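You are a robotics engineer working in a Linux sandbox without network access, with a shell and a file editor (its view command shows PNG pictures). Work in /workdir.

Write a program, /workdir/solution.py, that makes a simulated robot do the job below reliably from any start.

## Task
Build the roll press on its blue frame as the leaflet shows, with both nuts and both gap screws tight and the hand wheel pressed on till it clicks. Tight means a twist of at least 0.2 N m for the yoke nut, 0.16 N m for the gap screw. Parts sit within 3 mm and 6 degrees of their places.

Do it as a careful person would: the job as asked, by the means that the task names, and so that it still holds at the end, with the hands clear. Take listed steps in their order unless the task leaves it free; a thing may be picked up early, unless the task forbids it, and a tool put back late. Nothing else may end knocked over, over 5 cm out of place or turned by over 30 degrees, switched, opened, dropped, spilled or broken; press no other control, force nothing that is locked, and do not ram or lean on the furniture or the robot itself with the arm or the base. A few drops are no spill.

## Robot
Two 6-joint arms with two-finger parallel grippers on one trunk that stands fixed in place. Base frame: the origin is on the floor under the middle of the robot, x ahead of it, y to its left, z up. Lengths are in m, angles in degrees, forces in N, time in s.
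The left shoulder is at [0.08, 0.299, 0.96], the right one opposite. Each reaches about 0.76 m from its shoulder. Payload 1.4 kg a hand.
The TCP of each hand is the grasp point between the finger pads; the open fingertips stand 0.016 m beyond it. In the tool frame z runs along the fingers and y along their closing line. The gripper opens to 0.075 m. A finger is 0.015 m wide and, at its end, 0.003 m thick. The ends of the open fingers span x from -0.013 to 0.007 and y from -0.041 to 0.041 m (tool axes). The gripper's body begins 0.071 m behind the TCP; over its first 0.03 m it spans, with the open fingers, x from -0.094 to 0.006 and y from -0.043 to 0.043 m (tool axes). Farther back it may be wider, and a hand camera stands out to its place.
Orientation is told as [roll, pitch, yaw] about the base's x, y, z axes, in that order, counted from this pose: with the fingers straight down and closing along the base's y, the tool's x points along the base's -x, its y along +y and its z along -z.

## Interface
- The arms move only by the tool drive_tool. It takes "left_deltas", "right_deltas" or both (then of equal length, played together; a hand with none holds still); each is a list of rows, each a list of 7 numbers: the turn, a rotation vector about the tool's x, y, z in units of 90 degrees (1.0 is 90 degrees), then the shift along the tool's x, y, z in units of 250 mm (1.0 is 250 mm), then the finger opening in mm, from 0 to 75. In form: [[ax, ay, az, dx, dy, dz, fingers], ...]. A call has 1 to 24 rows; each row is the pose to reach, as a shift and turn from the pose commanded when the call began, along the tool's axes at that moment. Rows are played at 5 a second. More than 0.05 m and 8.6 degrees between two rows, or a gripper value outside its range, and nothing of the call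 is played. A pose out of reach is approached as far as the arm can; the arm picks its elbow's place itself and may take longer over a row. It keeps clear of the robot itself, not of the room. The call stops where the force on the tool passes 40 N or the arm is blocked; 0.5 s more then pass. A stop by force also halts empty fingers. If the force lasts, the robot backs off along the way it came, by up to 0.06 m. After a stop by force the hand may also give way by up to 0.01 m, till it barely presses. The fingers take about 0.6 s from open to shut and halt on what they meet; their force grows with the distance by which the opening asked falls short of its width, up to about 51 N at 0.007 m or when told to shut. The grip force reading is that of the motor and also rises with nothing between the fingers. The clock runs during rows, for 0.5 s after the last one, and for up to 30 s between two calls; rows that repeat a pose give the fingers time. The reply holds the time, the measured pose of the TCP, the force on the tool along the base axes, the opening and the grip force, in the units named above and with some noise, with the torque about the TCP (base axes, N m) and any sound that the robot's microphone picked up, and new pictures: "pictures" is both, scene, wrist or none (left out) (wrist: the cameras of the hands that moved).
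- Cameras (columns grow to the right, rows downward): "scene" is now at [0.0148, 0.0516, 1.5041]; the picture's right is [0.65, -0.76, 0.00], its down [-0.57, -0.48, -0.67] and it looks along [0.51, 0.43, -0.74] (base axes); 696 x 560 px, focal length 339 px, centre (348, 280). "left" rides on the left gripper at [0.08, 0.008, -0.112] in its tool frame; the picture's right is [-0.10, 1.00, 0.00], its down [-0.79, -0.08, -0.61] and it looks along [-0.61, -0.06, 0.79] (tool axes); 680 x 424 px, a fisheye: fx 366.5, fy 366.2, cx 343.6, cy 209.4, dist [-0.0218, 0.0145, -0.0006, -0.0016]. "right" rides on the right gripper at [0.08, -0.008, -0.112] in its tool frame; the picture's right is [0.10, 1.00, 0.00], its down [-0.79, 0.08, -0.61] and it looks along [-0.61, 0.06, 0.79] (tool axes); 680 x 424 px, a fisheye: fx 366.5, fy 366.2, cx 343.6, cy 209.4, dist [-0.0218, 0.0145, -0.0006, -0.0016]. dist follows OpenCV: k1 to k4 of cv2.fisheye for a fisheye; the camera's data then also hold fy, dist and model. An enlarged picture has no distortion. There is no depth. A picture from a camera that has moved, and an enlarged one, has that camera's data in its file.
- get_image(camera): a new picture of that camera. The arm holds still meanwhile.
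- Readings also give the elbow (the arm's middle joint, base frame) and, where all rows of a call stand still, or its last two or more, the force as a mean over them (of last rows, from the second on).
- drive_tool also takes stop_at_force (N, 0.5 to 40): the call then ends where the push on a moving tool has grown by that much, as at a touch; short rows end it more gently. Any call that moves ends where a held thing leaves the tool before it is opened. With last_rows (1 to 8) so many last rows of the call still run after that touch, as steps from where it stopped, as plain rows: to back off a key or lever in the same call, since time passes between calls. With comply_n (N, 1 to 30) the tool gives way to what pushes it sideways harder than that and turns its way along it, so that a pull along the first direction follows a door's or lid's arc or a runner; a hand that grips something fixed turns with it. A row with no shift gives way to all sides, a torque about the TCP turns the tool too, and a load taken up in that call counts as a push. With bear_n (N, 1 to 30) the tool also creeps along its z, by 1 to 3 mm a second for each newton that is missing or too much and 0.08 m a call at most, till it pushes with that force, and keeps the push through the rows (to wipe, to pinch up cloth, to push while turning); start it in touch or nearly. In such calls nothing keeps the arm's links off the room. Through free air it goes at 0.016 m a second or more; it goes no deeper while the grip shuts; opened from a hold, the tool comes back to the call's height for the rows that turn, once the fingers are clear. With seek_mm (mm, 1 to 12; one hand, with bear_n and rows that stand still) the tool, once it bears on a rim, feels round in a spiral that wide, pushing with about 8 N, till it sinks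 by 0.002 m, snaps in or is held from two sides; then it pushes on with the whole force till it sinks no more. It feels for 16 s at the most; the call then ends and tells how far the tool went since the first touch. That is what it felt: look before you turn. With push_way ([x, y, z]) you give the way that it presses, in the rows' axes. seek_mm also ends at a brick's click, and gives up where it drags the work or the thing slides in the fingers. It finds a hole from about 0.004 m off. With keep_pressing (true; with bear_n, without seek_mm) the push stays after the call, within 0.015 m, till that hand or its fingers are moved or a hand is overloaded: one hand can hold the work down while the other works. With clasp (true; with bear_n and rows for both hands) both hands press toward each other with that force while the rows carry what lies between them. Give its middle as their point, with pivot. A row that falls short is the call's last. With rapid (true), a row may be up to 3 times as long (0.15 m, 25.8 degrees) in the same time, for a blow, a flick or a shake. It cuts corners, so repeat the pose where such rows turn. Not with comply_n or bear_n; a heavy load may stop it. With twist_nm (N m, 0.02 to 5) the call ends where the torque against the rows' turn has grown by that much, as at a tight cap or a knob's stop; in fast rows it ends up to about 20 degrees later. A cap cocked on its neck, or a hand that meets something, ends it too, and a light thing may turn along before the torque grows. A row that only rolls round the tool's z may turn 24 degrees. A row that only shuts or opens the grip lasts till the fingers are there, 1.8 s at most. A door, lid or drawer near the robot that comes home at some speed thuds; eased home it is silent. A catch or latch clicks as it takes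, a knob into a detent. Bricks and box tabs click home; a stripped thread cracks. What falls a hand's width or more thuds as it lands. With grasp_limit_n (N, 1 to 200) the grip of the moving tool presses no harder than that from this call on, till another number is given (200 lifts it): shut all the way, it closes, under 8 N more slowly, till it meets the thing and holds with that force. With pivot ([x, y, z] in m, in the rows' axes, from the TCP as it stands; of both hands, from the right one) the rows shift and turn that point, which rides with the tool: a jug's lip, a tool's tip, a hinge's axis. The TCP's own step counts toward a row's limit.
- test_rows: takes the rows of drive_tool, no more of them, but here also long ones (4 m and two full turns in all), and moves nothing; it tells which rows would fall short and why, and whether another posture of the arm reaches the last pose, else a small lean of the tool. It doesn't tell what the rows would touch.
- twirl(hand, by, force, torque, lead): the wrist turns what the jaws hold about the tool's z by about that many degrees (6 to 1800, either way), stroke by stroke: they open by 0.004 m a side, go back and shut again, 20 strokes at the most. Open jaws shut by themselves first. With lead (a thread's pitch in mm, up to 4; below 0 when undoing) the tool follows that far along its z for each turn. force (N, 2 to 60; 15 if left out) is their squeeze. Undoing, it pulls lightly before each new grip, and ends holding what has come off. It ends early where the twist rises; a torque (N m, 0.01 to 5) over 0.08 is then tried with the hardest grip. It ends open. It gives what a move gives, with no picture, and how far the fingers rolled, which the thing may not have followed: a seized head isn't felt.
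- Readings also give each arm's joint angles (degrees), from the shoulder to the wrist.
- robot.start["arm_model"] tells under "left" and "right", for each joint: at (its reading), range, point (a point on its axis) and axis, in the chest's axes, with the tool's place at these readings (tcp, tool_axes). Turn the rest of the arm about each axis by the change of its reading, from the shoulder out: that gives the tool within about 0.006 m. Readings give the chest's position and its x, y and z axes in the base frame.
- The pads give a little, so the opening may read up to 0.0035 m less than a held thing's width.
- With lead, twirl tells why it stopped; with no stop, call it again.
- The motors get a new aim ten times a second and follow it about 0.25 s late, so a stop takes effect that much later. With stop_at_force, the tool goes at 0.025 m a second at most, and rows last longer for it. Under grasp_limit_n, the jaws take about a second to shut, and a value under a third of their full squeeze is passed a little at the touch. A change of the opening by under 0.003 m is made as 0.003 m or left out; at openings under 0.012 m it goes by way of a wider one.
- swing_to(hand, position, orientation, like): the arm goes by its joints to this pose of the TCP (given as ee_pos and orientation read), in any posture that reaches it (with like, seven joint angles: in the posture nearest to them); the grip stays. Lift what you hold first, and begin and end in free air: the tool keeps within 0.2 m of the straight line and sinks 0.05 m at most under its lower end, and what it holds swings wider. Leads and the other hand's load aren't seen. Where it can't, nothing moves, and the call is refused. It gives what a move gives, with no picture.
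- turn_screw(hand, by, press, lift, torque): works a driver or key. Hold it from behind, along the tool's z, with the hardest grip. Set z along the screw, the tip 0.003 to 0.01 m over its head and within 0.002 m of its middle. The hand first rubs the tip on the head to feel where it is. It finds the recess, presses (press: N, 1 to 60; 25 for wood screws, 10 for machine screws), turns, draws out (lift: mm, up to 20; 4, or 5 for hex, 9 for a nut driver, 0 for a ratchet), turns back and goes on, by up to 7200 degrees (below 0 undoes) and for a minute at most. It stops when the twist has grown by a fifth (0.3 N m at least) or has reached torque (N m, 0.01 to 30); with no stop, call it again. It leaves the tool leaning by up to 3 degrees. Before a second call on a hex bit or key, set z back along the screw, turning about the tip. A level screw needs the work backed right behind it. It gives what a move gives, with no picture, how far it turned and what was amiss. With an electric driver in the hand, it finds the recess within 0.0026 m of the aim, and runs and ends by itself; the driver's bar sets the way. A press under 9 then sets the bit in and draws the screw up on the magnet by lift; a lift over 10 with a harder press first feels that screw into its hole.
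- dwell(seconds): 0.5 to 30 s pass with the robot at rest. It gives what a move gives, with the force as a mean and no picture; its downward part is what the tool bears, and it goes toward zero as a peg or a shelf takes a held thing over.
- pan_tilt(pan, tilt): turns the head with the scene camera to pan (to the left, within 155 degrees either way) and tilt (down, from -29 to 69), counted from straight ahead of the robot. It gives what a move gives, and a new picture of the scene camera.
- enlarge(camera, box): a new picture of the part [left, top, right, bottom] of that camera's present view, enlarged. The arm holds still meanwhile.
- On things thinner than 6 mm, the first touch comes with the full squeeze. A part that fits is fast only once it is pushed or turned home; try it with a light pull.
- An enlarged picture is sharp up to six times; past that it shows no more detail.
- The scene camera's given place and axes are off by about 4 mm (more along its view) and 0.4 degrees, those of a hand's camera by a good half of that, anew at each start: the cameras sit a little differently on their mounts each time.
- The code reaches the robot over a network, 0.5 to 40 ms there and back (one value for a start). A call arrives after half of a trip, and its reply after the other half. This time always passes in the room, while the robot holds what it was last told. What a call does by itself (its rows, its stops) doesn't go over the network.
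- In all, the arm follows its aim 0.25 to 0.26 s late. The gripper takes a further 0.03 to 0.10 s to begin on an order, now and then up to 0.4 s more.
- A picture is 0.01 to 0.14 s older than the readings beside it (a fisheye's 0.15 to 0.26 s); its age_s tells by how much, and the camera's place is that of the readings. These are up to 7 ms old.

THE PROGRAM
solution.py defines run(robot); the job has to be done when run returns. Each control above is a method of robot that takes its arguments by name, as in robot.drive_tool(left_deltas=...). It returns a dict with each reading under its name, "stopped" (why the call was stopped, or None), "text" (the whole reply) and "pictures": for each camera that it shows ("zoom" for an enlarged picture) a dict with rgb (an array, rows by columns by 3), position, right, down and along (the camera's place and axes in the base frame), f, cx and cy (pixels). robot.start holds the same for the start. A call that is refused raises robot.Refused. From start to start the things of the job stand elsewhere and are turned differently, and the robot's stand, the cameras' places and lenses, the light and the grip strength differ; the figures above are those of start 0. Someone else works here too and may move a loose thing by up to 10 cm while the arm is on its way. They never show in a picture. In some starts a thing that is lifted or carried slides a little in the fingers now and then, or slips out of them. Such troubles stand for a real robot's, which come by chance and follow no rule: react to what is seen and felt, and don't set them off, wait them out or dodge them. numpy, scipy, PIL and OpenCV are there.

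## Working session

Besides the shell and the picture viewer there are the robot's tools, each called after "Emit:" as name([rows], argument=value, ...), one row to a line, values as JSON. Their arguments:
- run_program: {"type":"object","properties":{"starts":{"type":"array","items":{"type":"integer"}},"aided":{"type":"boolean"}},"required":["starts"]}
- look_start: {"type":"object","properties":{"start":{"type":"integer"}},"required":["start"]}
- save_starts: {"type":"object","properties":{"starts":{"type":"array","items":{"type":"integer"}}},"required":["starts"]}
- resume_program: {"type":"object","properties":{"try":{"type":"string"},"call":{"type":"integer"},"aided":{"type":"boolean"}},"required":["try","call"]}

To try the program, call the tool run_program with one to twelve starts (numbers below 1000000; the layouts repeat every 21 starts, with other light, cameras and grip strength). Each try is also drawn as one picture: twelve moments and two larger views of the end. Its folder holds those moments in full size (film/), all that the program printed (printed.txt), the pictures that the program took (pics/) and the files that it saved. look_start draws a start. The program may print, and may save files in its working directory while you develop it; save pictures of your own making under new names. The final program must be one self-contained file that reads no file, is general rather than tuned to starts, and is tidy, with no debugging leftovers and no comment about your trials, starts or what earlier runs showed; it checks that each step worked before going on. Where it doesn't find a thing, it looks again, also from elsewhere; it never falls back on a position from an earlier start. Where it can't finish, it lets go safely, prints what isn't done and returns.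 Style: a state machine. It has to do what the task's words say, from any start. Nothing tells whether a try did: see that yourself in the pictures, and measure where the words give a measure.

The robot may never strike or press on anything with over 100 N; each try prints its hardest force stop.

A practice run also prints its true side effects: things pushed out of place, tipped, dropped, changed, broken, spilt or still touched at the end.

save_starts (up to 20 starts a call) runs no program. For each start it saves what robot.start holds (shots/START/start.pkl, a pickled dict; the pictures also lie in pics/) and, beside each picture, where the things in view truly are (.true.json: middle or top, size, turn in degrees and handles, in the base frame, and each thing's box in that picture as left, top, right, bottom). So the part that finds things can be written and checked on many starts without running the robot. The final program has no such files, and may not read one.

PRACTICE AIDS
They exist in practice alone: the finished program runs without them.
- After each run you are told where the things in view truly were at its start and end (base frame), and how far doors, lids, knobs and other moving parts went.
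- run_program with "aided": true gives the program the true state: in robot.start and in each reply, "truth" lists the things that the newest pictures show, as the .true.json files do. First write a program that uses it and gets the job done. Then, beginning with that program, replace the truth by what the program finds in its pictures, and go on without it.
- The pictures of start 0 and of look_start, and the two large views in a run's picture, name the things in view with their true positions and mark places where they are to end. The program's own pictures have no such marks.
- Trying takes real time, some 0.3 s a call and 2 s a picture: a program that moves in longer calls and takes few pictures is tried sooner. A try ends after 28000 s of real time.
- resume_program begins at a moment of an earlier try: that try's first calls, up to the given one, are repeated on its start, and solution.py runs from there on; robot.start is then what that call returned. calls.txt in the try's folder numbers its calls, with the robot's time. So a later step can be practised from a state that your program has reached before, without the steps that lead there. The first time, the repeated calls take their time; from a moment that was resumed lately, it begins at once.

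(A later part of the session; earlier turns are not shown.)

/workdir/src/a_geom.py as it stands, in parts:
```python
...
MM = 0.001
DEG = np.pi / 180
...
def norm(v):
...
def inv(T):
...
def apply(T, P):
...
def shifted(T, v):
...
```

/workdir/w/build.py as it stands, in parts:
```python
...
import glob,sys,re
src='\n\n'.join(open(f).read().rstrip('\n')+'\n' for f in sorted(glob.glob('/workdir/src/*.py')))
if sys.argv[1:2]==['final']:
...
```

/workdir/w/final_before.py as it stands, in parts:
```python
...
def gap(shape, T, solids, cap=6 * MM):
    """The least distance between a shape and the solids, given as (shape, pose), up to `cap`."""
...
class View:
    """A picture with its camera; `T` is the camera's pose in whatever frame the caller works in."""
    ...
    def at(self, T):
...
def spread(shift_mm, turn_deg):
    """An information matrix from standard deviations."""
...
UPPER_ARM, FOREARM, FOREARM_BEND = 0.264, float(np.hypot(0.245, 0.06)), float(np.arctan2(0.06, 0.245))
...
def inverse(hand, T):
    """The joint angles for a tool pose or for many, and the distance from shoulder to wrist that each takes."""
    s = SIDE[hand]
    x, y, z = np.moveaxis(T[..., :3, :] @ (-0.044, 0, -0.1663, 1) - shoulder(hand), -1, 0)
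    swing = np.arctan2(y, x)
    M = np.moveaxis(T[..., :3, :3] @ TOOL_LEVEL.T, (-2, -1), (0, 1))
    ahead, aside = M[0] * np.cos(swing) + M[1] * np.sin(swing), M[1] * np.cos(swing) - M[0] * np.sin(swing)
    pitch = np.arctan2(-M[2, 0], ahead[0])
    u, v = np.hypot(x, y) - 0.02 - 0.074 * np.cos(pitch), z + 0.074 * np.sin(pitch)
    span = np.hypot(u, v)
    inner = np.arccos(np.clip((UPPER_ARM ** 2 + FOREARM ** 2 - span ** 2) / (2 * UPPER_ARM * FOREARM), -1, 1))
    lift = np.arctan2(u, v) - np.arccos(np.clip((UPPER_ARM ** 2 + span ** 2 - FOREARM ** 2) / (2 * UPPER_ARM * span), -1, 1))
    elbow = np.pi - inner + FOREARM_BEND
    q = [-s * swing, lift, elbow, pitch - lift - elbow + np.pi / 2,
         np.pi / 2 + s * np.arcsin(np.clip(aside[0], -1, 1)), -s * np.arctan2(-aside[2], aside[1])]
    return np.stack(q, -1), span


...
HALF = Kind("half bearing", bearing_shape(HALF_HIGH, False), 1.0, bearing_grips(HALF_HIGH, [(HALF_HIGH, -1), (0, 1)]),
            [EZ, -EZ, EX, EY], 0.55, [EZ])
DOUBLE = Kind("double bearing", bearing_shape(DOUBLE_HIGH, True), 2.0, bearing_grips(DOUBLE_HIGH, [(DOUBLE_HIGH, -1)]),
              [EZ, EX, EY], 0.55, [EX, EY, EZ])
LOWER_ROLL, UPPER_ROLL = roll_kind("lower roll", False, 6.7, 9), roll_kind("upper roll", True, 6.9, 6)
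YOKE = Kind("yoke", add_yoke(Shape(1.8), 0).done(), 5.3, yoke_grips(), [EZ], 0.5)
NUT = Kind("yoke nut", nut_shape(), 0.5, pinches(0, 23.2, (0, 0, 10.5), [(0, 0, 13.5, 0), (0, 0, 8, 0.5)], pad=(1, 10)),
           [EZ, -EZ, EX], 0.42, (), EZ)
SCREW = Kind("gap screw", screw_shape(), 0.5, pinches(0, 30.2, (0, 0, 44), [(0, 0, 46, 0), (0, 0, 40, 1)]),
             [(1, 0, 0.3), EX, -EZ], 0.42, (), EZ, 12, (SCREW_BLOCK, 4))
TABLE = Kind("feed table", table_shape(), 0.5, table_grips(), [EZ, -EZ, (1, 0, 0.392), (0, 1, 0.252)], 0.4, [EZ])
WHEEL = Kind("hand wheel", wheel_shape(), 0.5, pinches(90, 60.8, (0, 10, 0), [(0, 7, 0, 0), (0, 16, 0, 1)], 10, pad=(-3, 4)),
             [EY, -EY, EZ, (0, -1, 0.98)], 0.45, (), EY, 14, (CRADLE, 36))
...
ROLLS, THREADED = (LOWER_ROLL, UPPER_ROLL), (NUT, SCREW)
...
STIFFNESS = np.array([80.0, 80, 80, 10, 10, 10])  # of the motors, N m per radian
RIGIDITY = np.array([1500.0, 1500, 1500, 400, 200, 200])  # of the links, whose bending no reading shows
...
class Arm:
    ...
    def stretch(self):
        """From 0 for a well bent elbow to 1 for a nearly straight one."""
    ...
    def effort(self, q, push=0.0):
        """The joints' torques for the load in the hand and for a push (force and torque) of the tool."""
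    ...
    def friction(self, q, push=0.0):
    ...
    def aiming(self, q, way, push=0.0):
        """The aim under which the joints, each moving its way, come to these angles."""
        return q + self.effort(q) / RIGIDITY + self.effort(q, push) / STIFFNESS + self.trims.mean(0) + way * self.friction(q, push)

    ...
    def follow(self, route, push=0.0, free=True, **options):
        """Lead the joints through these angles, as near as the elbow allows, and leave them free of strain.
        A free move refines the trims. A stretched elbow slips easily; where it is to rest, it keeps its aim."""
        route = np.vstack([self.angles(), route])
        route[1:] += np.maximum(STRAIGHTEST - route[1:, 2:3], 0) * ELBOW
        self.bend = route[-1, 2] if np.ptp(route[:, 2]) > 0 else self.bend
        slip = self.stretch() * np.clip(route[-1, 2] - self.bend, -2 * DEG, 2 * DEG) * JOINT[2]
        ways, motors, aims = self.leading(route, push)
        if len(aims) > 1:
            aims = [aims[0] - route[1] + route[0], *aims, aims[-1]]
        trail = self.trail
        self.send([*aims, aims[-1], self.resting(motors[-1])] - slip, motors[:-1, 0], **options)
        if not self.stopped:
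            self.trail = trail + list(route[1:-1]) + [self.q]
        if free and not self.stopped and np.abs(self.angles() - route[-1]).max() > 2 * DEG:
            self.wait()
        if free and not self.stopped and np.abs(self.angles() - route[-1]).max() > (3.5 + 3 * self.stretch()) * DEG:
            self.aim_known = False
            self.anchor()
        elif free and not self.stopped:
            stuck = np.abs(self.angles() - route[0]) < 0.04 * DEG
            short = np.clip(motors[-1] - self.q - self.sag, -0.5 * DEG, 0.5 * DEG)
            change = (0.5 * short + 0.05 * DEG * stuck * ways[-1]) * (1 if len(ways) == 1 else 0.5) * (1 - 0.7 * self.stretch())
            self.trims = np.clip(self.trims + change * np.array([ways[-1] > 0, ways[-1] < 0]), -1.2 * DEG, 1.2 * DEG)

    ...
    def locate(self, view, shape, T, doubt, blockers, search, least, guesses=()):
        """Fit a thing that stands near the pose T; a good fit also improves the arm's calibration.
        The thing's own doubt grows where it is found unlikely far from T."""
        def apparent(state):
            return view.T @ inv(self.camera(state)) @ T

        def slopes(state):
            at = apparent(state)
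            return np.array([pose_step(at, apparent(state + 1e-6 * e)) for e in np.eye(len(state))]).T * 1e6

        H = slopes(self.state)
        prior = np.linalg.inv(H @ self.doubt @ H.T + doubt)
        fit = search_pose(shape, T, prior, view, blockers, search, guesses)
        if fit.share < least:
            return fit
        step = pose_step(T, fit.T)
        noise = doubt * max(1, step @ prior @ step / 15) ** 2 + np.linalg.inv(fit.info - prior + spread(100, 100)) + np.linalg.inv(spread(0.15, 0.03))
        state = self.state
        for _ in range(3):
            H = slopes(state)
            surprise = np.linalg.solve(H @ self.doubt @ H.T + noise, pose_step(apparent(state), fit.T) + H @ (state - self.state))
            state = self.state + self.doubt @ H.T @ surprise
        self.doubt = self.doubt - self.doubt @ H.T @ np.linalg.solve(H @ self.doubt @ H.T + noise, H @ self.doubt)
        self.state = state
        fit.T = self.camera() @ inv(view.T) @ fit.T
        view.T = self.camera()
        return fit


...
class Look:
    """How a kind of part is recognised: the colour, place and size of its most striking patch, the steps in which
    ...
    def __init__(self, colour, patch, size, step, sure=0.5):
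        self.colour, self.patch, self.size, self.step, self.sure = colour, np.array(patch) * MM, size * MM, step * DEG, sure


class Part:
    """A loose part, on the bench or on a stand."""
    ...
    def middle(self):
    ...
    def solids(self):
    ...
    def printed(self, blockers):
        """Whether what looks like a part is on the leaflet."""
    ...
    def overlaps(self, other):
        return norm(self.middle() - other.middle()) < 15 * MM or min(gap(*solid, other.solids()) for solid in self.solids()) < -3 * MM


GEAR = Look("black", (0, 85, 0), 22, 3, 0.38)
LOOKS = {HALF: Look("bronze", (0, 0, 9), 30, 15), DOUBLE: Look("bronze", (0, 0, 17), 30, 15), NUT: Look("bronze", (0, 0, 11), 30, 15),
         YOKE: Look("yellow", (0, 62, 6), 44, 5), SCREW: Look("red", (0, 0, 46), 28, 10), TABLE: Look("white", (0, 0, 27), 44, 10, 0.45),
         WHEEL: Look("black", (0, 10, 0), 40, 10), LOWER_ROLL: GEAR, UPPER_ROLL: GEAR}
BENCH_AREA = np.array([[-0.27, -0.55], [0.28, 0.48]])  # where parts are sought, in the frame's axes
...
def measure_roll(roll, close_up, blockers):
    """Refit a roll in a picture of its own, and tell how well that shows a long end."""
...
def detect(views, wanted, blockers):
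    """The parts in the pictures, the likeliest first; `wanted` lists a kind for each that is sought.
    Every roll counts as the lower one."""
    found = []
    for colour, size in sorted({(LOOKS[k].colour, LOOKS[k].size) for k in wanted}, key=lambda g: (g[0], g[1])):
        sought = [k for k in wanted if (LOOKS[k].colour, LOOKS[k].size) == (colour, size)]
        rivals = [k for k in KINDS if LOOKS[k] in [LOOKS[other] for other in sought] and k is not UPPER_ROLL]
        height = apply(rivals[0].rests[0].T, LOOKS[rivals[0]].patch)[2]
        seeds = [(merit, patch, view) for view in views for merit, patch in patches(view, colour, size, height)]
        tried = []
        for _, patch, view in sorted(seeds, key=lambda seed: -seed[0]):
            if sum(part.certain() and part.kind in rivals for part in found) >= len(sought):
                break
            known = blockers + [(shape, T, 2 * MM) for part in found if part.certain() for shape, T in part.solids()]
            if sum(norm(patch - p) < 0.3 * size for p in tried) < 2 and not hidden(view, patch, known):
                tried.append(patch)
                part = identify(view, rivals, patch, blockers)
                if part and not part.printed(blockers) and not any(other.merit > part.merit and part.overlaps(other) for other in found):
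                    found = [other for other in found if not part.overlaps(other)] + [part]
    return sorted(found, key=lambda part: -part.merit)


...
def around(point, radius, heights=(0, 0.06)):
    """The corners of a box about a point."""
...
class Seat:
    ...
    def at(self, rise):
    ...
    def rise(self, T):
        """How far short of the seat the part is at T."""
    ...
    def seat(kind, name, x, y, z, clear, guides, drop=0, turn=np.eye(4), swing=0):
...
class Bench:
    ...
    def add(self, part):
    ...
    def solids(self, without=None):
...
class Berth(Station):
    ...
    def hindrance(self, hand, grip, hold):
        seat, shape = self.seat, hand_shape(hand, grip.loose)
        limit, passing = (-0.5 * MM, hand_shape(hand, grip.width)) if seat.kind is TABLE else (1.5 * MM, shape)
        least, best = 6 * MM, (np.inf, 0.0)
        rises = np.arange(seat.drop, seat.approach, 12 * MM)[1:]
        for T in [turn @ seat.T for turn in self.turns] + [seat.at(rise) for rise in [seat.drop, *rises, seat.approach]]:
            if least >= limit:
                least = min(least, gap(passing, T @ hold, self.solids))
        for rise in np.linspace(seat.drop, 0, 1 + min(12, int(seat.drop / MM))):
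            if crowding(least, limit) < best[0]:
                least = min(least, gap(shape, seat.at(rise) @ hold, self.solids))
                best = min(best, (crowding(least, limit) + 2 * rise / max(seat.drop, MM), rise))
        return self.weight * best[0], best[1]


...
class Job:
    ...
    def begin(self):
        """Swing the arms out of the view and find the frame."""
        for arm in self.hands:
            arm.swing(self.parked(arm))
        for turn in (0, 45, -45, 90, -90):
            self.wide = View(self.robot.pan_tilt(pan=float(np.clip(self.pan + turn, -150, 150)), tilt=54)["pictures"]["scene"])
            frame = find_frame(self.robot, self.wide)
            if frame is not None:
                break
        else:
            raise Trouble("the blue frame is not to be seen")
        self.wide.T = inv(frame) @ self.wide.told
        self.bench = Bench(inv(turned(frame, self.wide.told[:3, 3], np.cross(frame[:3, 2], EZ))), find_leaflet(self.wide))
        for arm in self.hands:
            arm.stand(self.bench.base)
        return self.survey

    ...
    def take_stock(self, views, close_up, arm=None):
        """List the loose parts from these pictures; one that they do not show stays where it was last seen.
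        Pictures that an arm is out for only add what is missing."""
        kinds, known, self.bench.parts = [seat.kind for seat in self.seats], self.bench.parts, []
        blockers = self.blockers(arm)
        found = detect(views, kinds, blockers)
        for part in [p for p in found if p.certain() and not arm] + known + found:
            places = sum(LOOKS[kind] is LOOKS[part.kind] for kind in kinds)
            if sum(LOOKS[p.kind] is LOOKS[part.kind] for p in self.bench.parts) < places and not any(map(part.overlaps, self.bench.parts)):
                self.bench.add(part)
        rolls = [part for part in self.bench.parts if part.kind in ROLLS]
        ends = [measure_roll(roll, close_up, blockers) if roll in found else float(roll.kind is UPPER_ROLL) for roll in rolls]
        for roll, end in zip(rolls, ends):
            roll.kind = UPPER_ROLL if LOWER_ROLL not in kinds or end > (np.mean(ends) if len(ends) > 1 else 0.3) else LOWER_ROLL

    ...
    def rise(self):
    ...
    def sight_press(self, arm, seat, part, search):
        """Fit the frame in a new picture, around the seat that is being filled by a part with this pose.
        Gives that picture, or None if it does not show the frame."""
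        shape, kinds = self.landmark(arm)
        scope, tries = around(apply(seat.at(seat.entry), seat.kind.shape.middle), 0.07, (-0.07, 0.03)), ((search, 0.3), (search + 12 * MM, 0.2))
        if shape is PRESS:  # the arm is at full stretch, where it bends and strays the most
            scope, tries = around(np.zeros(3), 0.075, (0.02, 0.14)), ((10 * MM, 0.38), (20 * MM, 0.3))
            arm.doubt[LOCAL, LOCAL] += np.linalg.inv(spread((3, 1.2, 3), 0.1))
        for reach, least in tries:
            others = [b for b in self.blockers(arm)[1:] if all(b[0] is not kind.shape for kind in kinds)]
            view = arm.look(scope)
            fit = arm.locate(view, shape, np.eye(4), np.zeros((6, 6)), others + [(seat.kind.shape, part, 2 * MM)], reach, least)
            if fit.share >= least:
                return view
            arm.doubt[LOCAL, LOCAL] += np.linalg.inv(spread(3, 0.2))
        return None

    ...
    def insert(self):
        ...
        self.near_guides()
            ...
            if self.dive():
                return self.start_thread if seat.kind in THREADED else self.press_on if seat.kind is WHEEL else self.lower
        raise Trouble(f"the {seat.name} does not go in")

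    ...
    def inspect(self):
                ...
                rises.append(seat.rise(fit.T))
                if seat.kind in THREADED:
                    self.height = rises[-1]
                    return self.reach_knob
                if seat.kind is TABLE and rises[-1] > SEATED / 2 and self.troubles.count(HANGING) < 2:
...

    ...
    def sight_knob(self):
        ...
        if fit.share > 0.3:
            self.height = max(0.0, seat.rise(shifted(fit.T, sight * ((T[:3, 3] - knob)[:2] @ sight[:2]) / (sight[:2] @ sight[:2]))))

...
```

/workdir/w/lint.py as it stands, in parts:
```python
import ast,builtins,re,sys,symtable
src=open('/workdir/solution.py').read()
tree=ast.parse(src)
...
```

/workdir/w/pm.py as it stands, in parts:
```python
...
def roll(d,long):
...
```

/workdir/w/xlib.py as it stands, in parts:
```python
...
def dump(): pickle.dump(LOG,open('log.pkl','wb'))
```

```bash
cd /workdir && export OMP_NUM_THREADS=1 && python3 - <<'E'
import ast,glob,re
strip=lambda f:ast.dump(ast.parse(re.sub(r'""".*?"""','""',open(f).read(),flags=re.S)))
print('same tree after wrapping:',strip('w/final_before.py')==strip('solution.py'))
def rep(a,b):
    pat=r'\s+'.join(map(re.escape,a.split())); n=0
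    for f in glob.glob('src/*.py'):
        s=open(f).read(); s2,k=re.subn(pat,lambda m:b,s); n+=k
        if k: open(f,'w').write(s2)
    assert n==1,(n,a)
rep('lift = np.arctan2(u, v) - np.arccos(np.clip((UPPER_ARM ** 2 + span ** 2 - FOREARM ** 2) / (2 * UPPER_ARM * span), -1, 1))',
    'raised = np.arccos(np.clip((UPPER_ARM ** 2 + span ** 2 - FOREARM ** 2) / (2 * UPPER_ARM * span), -1, 1))\n    lift = np.arctan2(u, v) - raised')
rep('change = (0.5 * short + 0.05 * DEG * stuck * ways[-1]) * (1 if len(ways) == 1 else 0.5) * (1 - 0.7 * self.stretch())',
    'change = ((0.5 * short + 0.05 * DEG * stuck * ways[-1])\n                      * (1 if len(ways) == 1 else 0.5) * (1 - 0.7 * self.stretch()))')
rep('return norm(self.middle() - other.middle()) < 15 * MM or min(gap(*solid, other.solids()) for solid in self.solids()) < -3 * MM',
    'return (norm(self.middle() - other.middle()) < 15 * MM\n                or min(gap(*solid, other.solids()) for solid in self.solids()) < -3 * MM)')
rep('if part and not part.printed(blockers) and not any(other.merit > part.merit and part.overlaps(other) for other in found):',
    'if (part and not part.printed(blockers)\n                        and not any(other.merit > part.merit and part.overlaps(other) for other in found)):')
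rep('for T in [turn @ seat.T for turn in self.turns] + [seat.at(rise) for rise in [seat.drop, *rises, seat.approach]]:',
    'for T in ([turn @ seat.T for turn in self.turns]\n                  + [seat.at(rise) for rise in [seat.drop, *rises, seat.approach]]):')
rep('self.wide = View(self.robot.pan_tilt(pan=float(np.clip(self.pan + turn, -150, 150)), tilt=54)["pictures"]["scene"])',
    'reply = self.robot.pan_tilt(pan=float(np.clip(self.pan + turn, -150, 150)), tilt=54)\n            self.wide = View(reply["pictures"]["scene"])')
rep('if sum(LOOKS[p.kind] is LOOKS[part.kind] for p in self.bench.parts) < places and not any(map(part.overlaps, self.bench.parts)):',
    'listed = sum(LOOKS[p.kind] is LOOKS[part.kind] for p in self.bench.parts)\n            if listed < places and not any(map(part.overlaps, self.bench.parts)):')
rep('ends = [measure_roll(roll, close_up, blockers) if roll in found else float(roll.kind is UPPER_ROLL) for roll in rolls]',
    'ends = [measure_roll(roll, close_up, blockers) if roll in found else float(roll.kind is UPPER_ROLL)\n                for roll in rolls]')
rep('roll.kind = UPPER_ROLL if LOWER_ROLL not in kinds or end > (np.mean(ends) if len(ends) > 1 else 0.3) else LOWER_ROLL',
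    'upper = LOWER_ROLL not in kinds or end > (np.mean(ends) if len(ends) > 1 else 0.3)\n            roll.kind = UPPER_ROLL if upper else LOWER_ROLL')
rep('scope, tries = around(apply(seat.at(seat.entry), seat.kind.shape.middle), 0.07, (-0.07, 0.03)), ((search, 0.3), (search + 12 * MM, 0.2))',
    'scope = around(apply(seat.at(seat.entry), seat.kind.shape.middle), 0.07, (-0.07, 0.03))\n        tries = (search, 0.3), (search + 12 * MM, 0.2)')
rep('self.bench.add(Part(seat.kind, shifted(seat.T, (apply(T, seat.kind.shape.middle) - apply(seat.T, seat.kind.shape.middle)) * (1, 1, 0)), move.part.stand if seat.T is move.part.T else None))',
    'aside = (apply(T, seat.kind.shape.middle) - apply(seat.T, seat.kind.shape.middle)) * (1, 1, 0)\n        self.bench.add(Part(seat.kind, shifted(seat.T, aside), move.part.stand if seat.T is move.part.T else None))')
rep('return q + self.effort(q) / RIGIDITY + self.effort(q, push) / STIFFNESS + self.trims.mean(0) + way * self.friction(q, push)',
    'return (q + self.effort(q) / RIGIDITY + self.effort(q, push) / STIFFNESS\n                + self.trims.mean(0) + way * self.friction(q, push))')
rep('noise = doubt * max(1, step @ prior @ step / 15) ** 2 + np.linalg.inv(fit.info - prior + spread(100, 100)) + np.linalg.inv(spread(0.15, 0.03))',
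    'noise = (doubt * max(1, step @ prior @ step / 15) ** 2\n                 + np.linalg.inv(fit.info - prior + spread(100, 100)) + np.linalg.inv(spread(0.15, 0.03)))')
rep('self.colour, self.patch, self.size, self.step, self.sure = colour, np.array(patch) * MM, size * MM, step * DEG, sure',
    'self.colour, self.sure = colour, sure\n        self.patch, self.size, self.step = np.array(patch) * MM, size * MM, step * DEG')
rep('return self.start_thread if seat.kind in THREADED else self.press_on if seat.kind is WHEEL else self.lower',
    'return {NUT: self.start_thread, SCREW: self.start_thread, WHEEL: self.press_on}.get(seat.kind, self.lower)'.replace('return {NUT: self.start_thread, SCREW: self.start_thread, WHEEL: self.press_on}.get(seat.kind, self.lower)','if seat.kind in THREADED:\n                    return self.start_thread\n                return self.press_on if seat.kind is WHEEL else self.lower'))
rep('self.height = max(0.0, seat.rise(shifted(fit.T, sight * ((T[:3, 3] - knob)[:2] @ sight[:2]) / (sight[:2] @ sight[:2]))))',
    'to_axis = sight * ((T[:3, 3] - knob)[:2] @ sight[:2]) / (sight[:2] @ sight[:2])\n            self.height = max(0.0, seat.rise(shifted(fit.T, to_axis)))')
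rep('LOOKS = {HALF: Look("bronze", (0, 0, 9), 30, 15), DOUBLE: Look("bronze", (0, 0, 17), 30, 15), NUT: Look("bronze", (0, 0, 11), 30, 15), YOKE: Look("yellow", (0, 62, 6), 44, 5), SCREW: Look("red", (0, 0, 46), 28, 10), TABLE: Look("white", (0, 0, 27), 44, 10, 0.45),',
    'LOOKS = {HALF: Look("bronze", (0, 0, 9), 30, 15), DOUBLE: Look("bronze", (0, 0, 17), 30, 15),\n         NUT: Look("bronze", (0, 0, 11), 30, 15), YOKE: Look("yellow", (0, 62, 6), 44, 5),\n         SCREW: Look("red", (0, 0, 46), 28, 10), TABLE: Look("white", (0, 0, 27), 44, 10, 0.45),')
s=open('src/a_geom.py').read()
open('src/a_geom.py','w').write('''"""Builds the roll press as its leaflet shows.

Parts are found by fitting models of their edges to the pictures. Each arm learns its own errors from
the frame as its hand camera sees it. `Job` is the state machine that takes, brings, fits and checks each part.
"""
'''+s)
E
python3 w/build.py final && python3 w/lint.py | grep -v "unused local"; grep -n "DEV\|note(\"\|trace(\|open(\|pickle\|import " solution.py; grep -n -i "start [0-9]\|trial\|earlier run\|layout" solution.py; timeout 100 python3 w/t122.py 2>&1 | tail -4; timeout 60 python3 -c "
import solution; print('imports', callable(solution.run))"; cp solution.py w/final_v8.py
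```

```text
same tree after wrapping: True
unused globals ['run']
unused methods []
unused attrs set()
2791 lines; longer than 130: 0 140: 0 120: 0
6:from functools import lru_cache
8:import cv2
9:import numpy as np
10:from scipy.spatial import cKDTree
11:from scipy.spatial.transform import Rotation
882:            return max(self.turns, key=lambda turn: np.trace(turn[:3, :3].T @ R))
complete
Setback: the front feed table is not seen in its place.
start252/c1047_inspect.ck front feed table 5 survey 5
complete
imports True
```

Emit:
run_program(starts=[265,266,267,268])

```text
start 265: the program ran to its end; ended at 2242 s after 1086 calls; force stops 0; side effects: none; picture: runs/064_start265/film.png
truly, at the start (base frame, m): lower roll middle [0.458, 0.263, 0.771], turned 3.0 degrees; long-ended upper roll middle [0.53, 0.256, 0.771], turned 3.0 degrees; press yoke middle [0.646, 0.283, 0.746], turned -96.0 degrees; half bearing middle [0.4, 0.126, 0.749], turned -77.0 degrees; double bearing middle [0.475, -0.041, 0.757], turned -52.0 degrees; half bearing middle [0.414, -0.157, 0.749], turned -120.0 degrees; feed table middle [0.735, -0.222, 0.758], turned -108.0 degrees; half bearing middle [0.39, 0.033, 0.749], turned -92.0 degrees; double bearing middle [0.414, -0.06, 0.757], turned -99.0 degrees; half bearing middle [0.449, -0.245, 0.749], turned -87.0 degrees; feed table middle [0.63, -0.258, 0.758], turned -99.0 degrees; yoke nut middle [0.518, -0.14, 0.749], turned -87.0 degrees; gap screw middle [0.59, -0.349, 0.77], turned -109.0 degrees; yoke nut middle [0.442, -0.355, 0.749], turned -78.0 degrees; gap screw middle [0.57, -0.406, 0.77], turned -109.0 degrees; hand wheel middle [0.53, -0.208, 0.776], turned 14.0 degrees
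truly, at the end (base frame, m): lower roll middle [0.59, 0.015, 0.79], turned -180.0 degrees; long-ended upper roll middle [0.59, 0.005, 0.824], turned 0.0 degrees; press yoke middle [0.59, 0.01, 0.852], turned -90.0 degrees; half bearing middle [0.59, 0.076, 0.781], turned -90.0 degrees; double bearing middle [0.59, -0.056, 0.807], turned -90.0 degrees; half bearing middle [0.59, 0.076, 0.833], turned -90.0 degrees; feed table middle [0.544, 0.01, 0.794], turned -90.0 degrees; half bearing middle [0.59, -0.056, 0.781], turned -90.0 degrees; double bearing middle [0.59, 0.076, 0.807], turned -90.0 degrees; half bearing middle [0.59, -0.056, 0.833], turned -90.0 degrees; feed table middle [0.636, 0.01, 0.794], turned -90.0 degrees; yoke nut middle [0.564, 0.076, 0.867], turned -59.0 degrees; gap screw middle [0.59, 0.076, 0.87], turned -45.0 degrees; yoke nut middle [0.616, -0.056, 0.867], turned -51.0 degrees; gap screw middle [0.59, -0.056, 0.87], turned -72.0 degrees; hand wheel middle [0.59, -0.089, 0.824], turned 0.0 degrees
Setback: a part slipped out of the fingers.
Setback: a part slipped out of the fingers.
The roll press is built.

start 266: the program ran to its end; ended at 2335 s after 1070 calls; force stops 0; side effects: none; picture: runs/064_start266/film.png
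truly, at the start (base frame, m): 
truly, at the end (base frame, m): lower roll middle [0.59, 0.015, 0.789], turned 180.0 degrees; long-ended upper roll middle [0.59, 0.005, 0.824], turned 0.0 degrees; press yoke middle [0.591, 0.01, 0.852], turned -90.0 degrees; half bearing middle [0.59, -0.056, 0.781], turned -90.0 degrees; double bearing middle [0.59, 0.076, 0.807], turned -90.0 degrees; half bearing middle [0.59, 0.076, 0.833], turned -90.0 degrees; feed table middle [0.636, 0.01, 0.794], turned -90.0 degrees; half bearing middle [0.59, 0.076, 0.781], turned -90.0 degrees; double bearing middle [0.59, -0.056, 0.807], turned -90.0 degrees; half bearing middle [0.59, -0.056, 0.833], turned -90.0 degrees; feed table middle [0.544, 0.01, 0.794], turned -91.0 degrees; yoke nut middle [0.564, 0.076, 0.867], turned -67.0 degrees; gap screw middle [0.591, -0.056, 0.87], turned -11.0 degrees; yoke nut middle [0.616, -0.056, 0.867], turned -160.0 degrees; gap screw middle [0.591, 0.076, 0.87], turned -14.0 degrees; hand wheel middle [0.59, -0.089, 0.824], turned 0.0 degrees
Setback: a part slipped out of the fingers.
Setback: a part slipped out of the fingers.
Setback: a part slipped out of the fingers.
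The roll press is built.

start 267: the program ran to its end; ended at 2213 s after 1075 calls; force stops 0; side effects: none; picture: runs/064_start267/film.png
truly, at the start (base frame, m): lower roll middle [0.412, 0.341, 0.771], turned -12.0 degrees; long-ended upper roll middle [0.48, 0.316, 0.771], turned -12.0 degrees; press yoke middle [0.638, 0.262, 0.746], turned -113.0 degrees; half bearing middle [0.5, 0.151, 0.749], turned -104.0 degrees; double bearing middle [0.523, -0.119, 0.757], turned -113.0 degrees; half bearing middle [0.404, -0.167, 0.749], turned -110.0 degrees; feed table middle [0.621, -0.158, 0.758], turned -123.0 degrees; half bearing middle [0.425, 0.019, 0.749], turned -124.0 degrees; double bearing middle [0.427, -0.041, 0.757], turned -93.0 degrees; half bearing middle [0.389, -0.273, 0.749], turned -101.0 degrees; feed table middle [0.618, -0.242, 0.758], turned -120.0 degrees; yoke nut middle [0.41, -0.222, 0.749], turned -96.0 degrees; gap screw middle [0.575, -0.321, 0.77], turned -85.0 degrees; yoke nut middle [0.496, -0.376, 0.749], turned -78.0 degrees; gap screw middle [0.58, -0.381, 0.77], turned -85.0 degrees; hand wheel middle [0.53, -0.21, 0.776], turned 10.0 degrees
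truly, at the end (base frame, m): lower roll middle [0.59, 0.015, 0.79], turned 0.0 degrees; long-ended upper roll middle [0.59, 0.005, 0.824], turned 0.0 degrees; press yoke middle [0.591, 0.01, 0.852], turned -90.0 degrees; half bearing middle [0.59, 0.075, 0.781], turned -90.0 degrees; double bearing middle [0.59, -0.056, 0.807], turned -90.0 degrees; half bearing middle [0.59, 0.076, 0.833], turned -90.0 degrees; feed table middle [0.544, 0.009, 0.794], turned -90.0 degrees; half bearing middle [0.59, -0.057, 0.781], turned -90.0 degrees; double bearing middle [0.59, 0.076, 0.807], turned -90.0 degrees; half bearing middle [0.59, -0.056, 0.833], turned -90.0 degrees; feed table middle [0.636, 0.01, 0.794], turned -89.0 degrees; yoke nut middle [0.564, 0.076, 0.867], turned -46.0 degrees; gap screw middle [0.591, 0.076, 0.87], turned -31.0 degrees; yoke nut middle [0.616, -0.056, 0.867], turned -52.0 degrees; gap screw middle [0.59, -0.056, 0.87], turned -107.0 degrees; hand wheel middle [0.59, -0.089, 0.824], turned 0.0 degrees
Setback: a part slipped out of the fingers.
Setback: a part slipped out of the fingers.
Setback: the feed table is not where it was seen.
The roll press is built.

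start 268: the program ran to its end; ended at 2317 s after 1154 calls; force stops 0; side effects: none; picture: runs/064_start268/film.png
truly, at the start (base frame, m): lower roll middle [0.411, 0.263, 0.771], turned -2.0 degrees; long-ended upper roll middle [0.483, 0.25, 0.771], turned -2.0 degrees; press yoke middle [0.636, 0.252, 0.746], turned -81.0 degrees; half bearing middle [0.447, 0.077, 0.749], turned -66.0 degrees; double bearing middle [0.396, -0.047, 0.757], turned -118.0 degrees; half bearing middle [0.413, -0.211, 0.749], turned -76.0 degrees; feed table middle [0.726, -0.231, 0.758], turned -93.0 degrees; half bearing middle [0.483, -0.076, 0.749], turned -85.0 degrees; double bearing middle [0.407, -0.12, 0.757], turned -74.0 degrees; half bearing middle [0.453, -0.328, 0.749], turned -83.0 degrees; feed table middle [0.574, -0.269, 0.758], turned -92.0 degrees; yoke nut middle [0.411, -0.282, 0.749], turned -61.0 degrees; gap screw middle [0.586, -0.355, 0.77], turned -99.0 degrees; yoke nut middle [0.507, -0.291, 0.749], turned -74.0 degrees; gap screw middle [0.576, -0.414, 0.77], turned -99.0 degrees; hand wheel middle [0.502, -0.174, 0.776], turned 20.0 degrees
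truly, at the end (base frame, m): lower roll middle [0.59, 0.015, 0.789], turned 180.0 degrees; long-ended upper roll middle [0.59, 0.005, 0.824], turned 0.0 degrees; press yoke middle [0.59, 0.01, 0.852], turned -90.0 degrees; double bearing middle [0.59, -0.056, 0.807], turned -90.0 degrees; half bearing middle [0.59, -0.056, 0.833], turned -90.0 degrees; feed table middle [0.544, 0.01, 0.794], turned -90.0 degrees; half bearing middle [0.59, -0.056, 0.781], turned -90.0 degrees; double bearing middle [0.59, 0.076, 0.807], turned -90.0 degrees; half bearing middle [0.59, 0.076, 0.833], turned -90.0 degrees; feed table middle [0.636, 0.01, 0.794], turned -90.0 degrees; yoke nut middle [0.616, -0.056, 0.867], turned -34.0 degrees; gap screw middle [0.59, 0.076, 0.87], turned -28.0 degrees; yoke nut middle [0.564, 0.076, 0.867], turned -37.0 degrees; gap screw middle [0.59, -0.056, 0.87], turned -43.0 degrees; hand wheel middle [0.59, -0.089, 0.824], turned 0.0 degrees
Setback: a part slipped out of the fingers.
The roll press is built.
```

View /workdir/runs/064_start266/film.png

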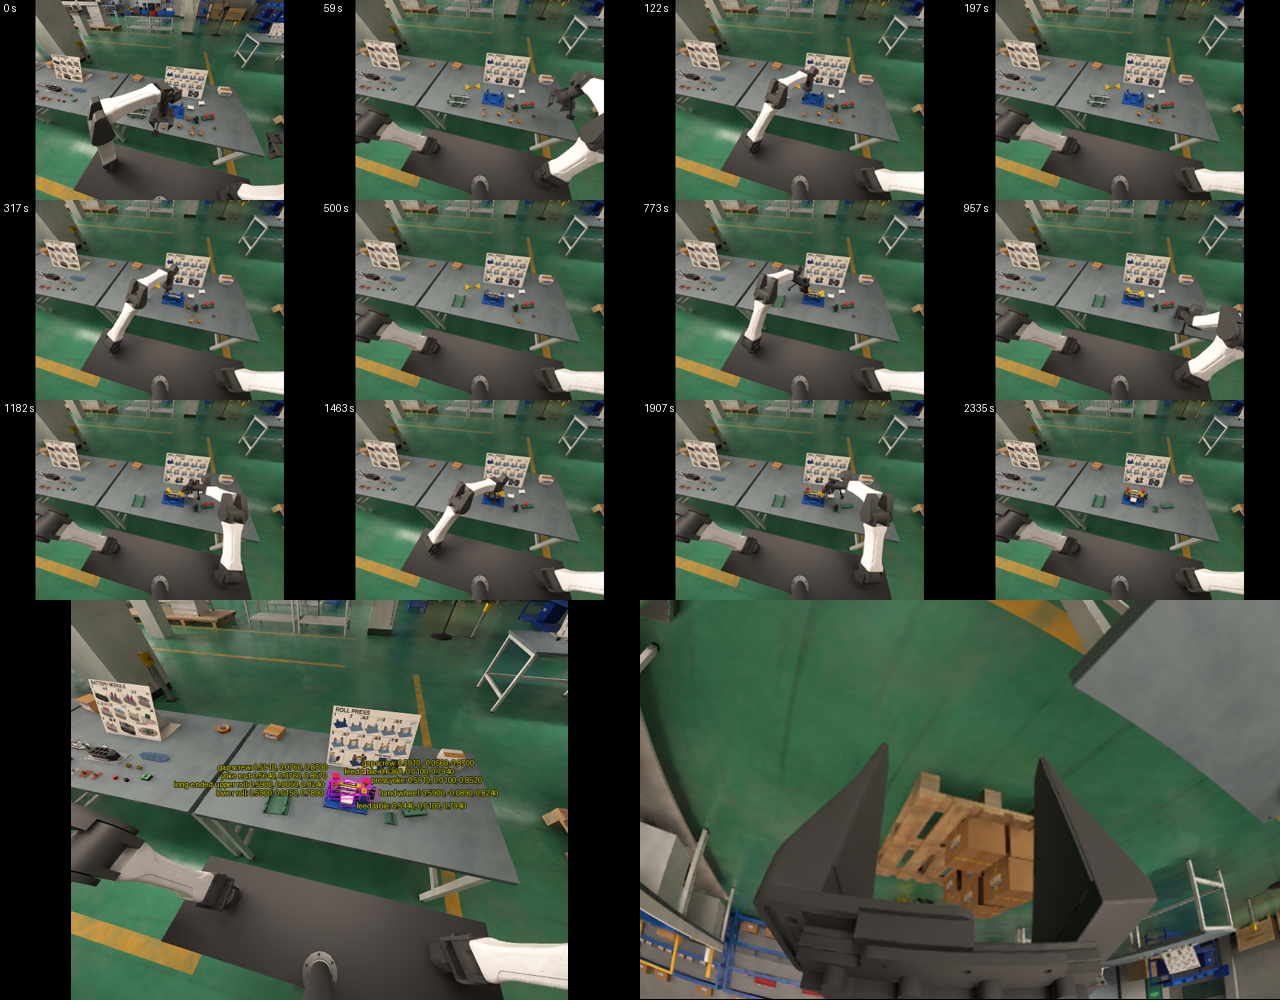

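```bash
cd /workdir && cmp solution.py w/final_v8.py && echo "solution.py is the build that ran"; ls runs/064_start266 | head; for s in 265 266 267 268; do echo "== $s"; cat runs/064_start$s/printed.txt | sort | uniq -c; grep -ci "snap\|click" runs/064_start$s/calls.txt; grep -ci "crack" runs/064_start$s/calls.txt; done; tail -5 runs/064_start266/calls.txt | cut -c1-250; grep -c "HEARD.*\(snap\|click\)" runs/063_start*/notes.txt; grep -h "HEARD" runs/063_start*/notes.txt | sed 's/.*HEARD//' | sort | uniq -c
```

```text
solution.py is the build that ran
calls.txt
film
film.png
pics
printed.txt
solution.py
== 265
      2 Setback: a part slipped out of the fingers.
      1 The roll press is built.
0
0
== 266
      3 Setback: a part slipped out of the fingers.
      1 The roll press is built.
0
0
== 267
      2 Setback: a part slipped out of the fingers.
      1 Setback: the feed table is not where it was seen.
      1 The roll press is built.
0
0
== 268
      1 Setback: a part slipped out of the fingers.
      1 The roll press is built.
0
0
1066 2324.2 s drive_tool
1067 2326.3 s drive_tool
1068 2327.0 s swing_to
1069 2331.2 s drive_tool
1070 2334.9 s drive_tool
runs/063_start275/notes.txt:1
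runs/063_start276/notes.txt:1
runs/063_start277/notes.txt:0
runs/063_start278/notes.txt:1
runs/063_start279/notes.txt:1
runs/063_start280/notes.txt:1
      5  snap
      1  thud
      1  thud, thud
```

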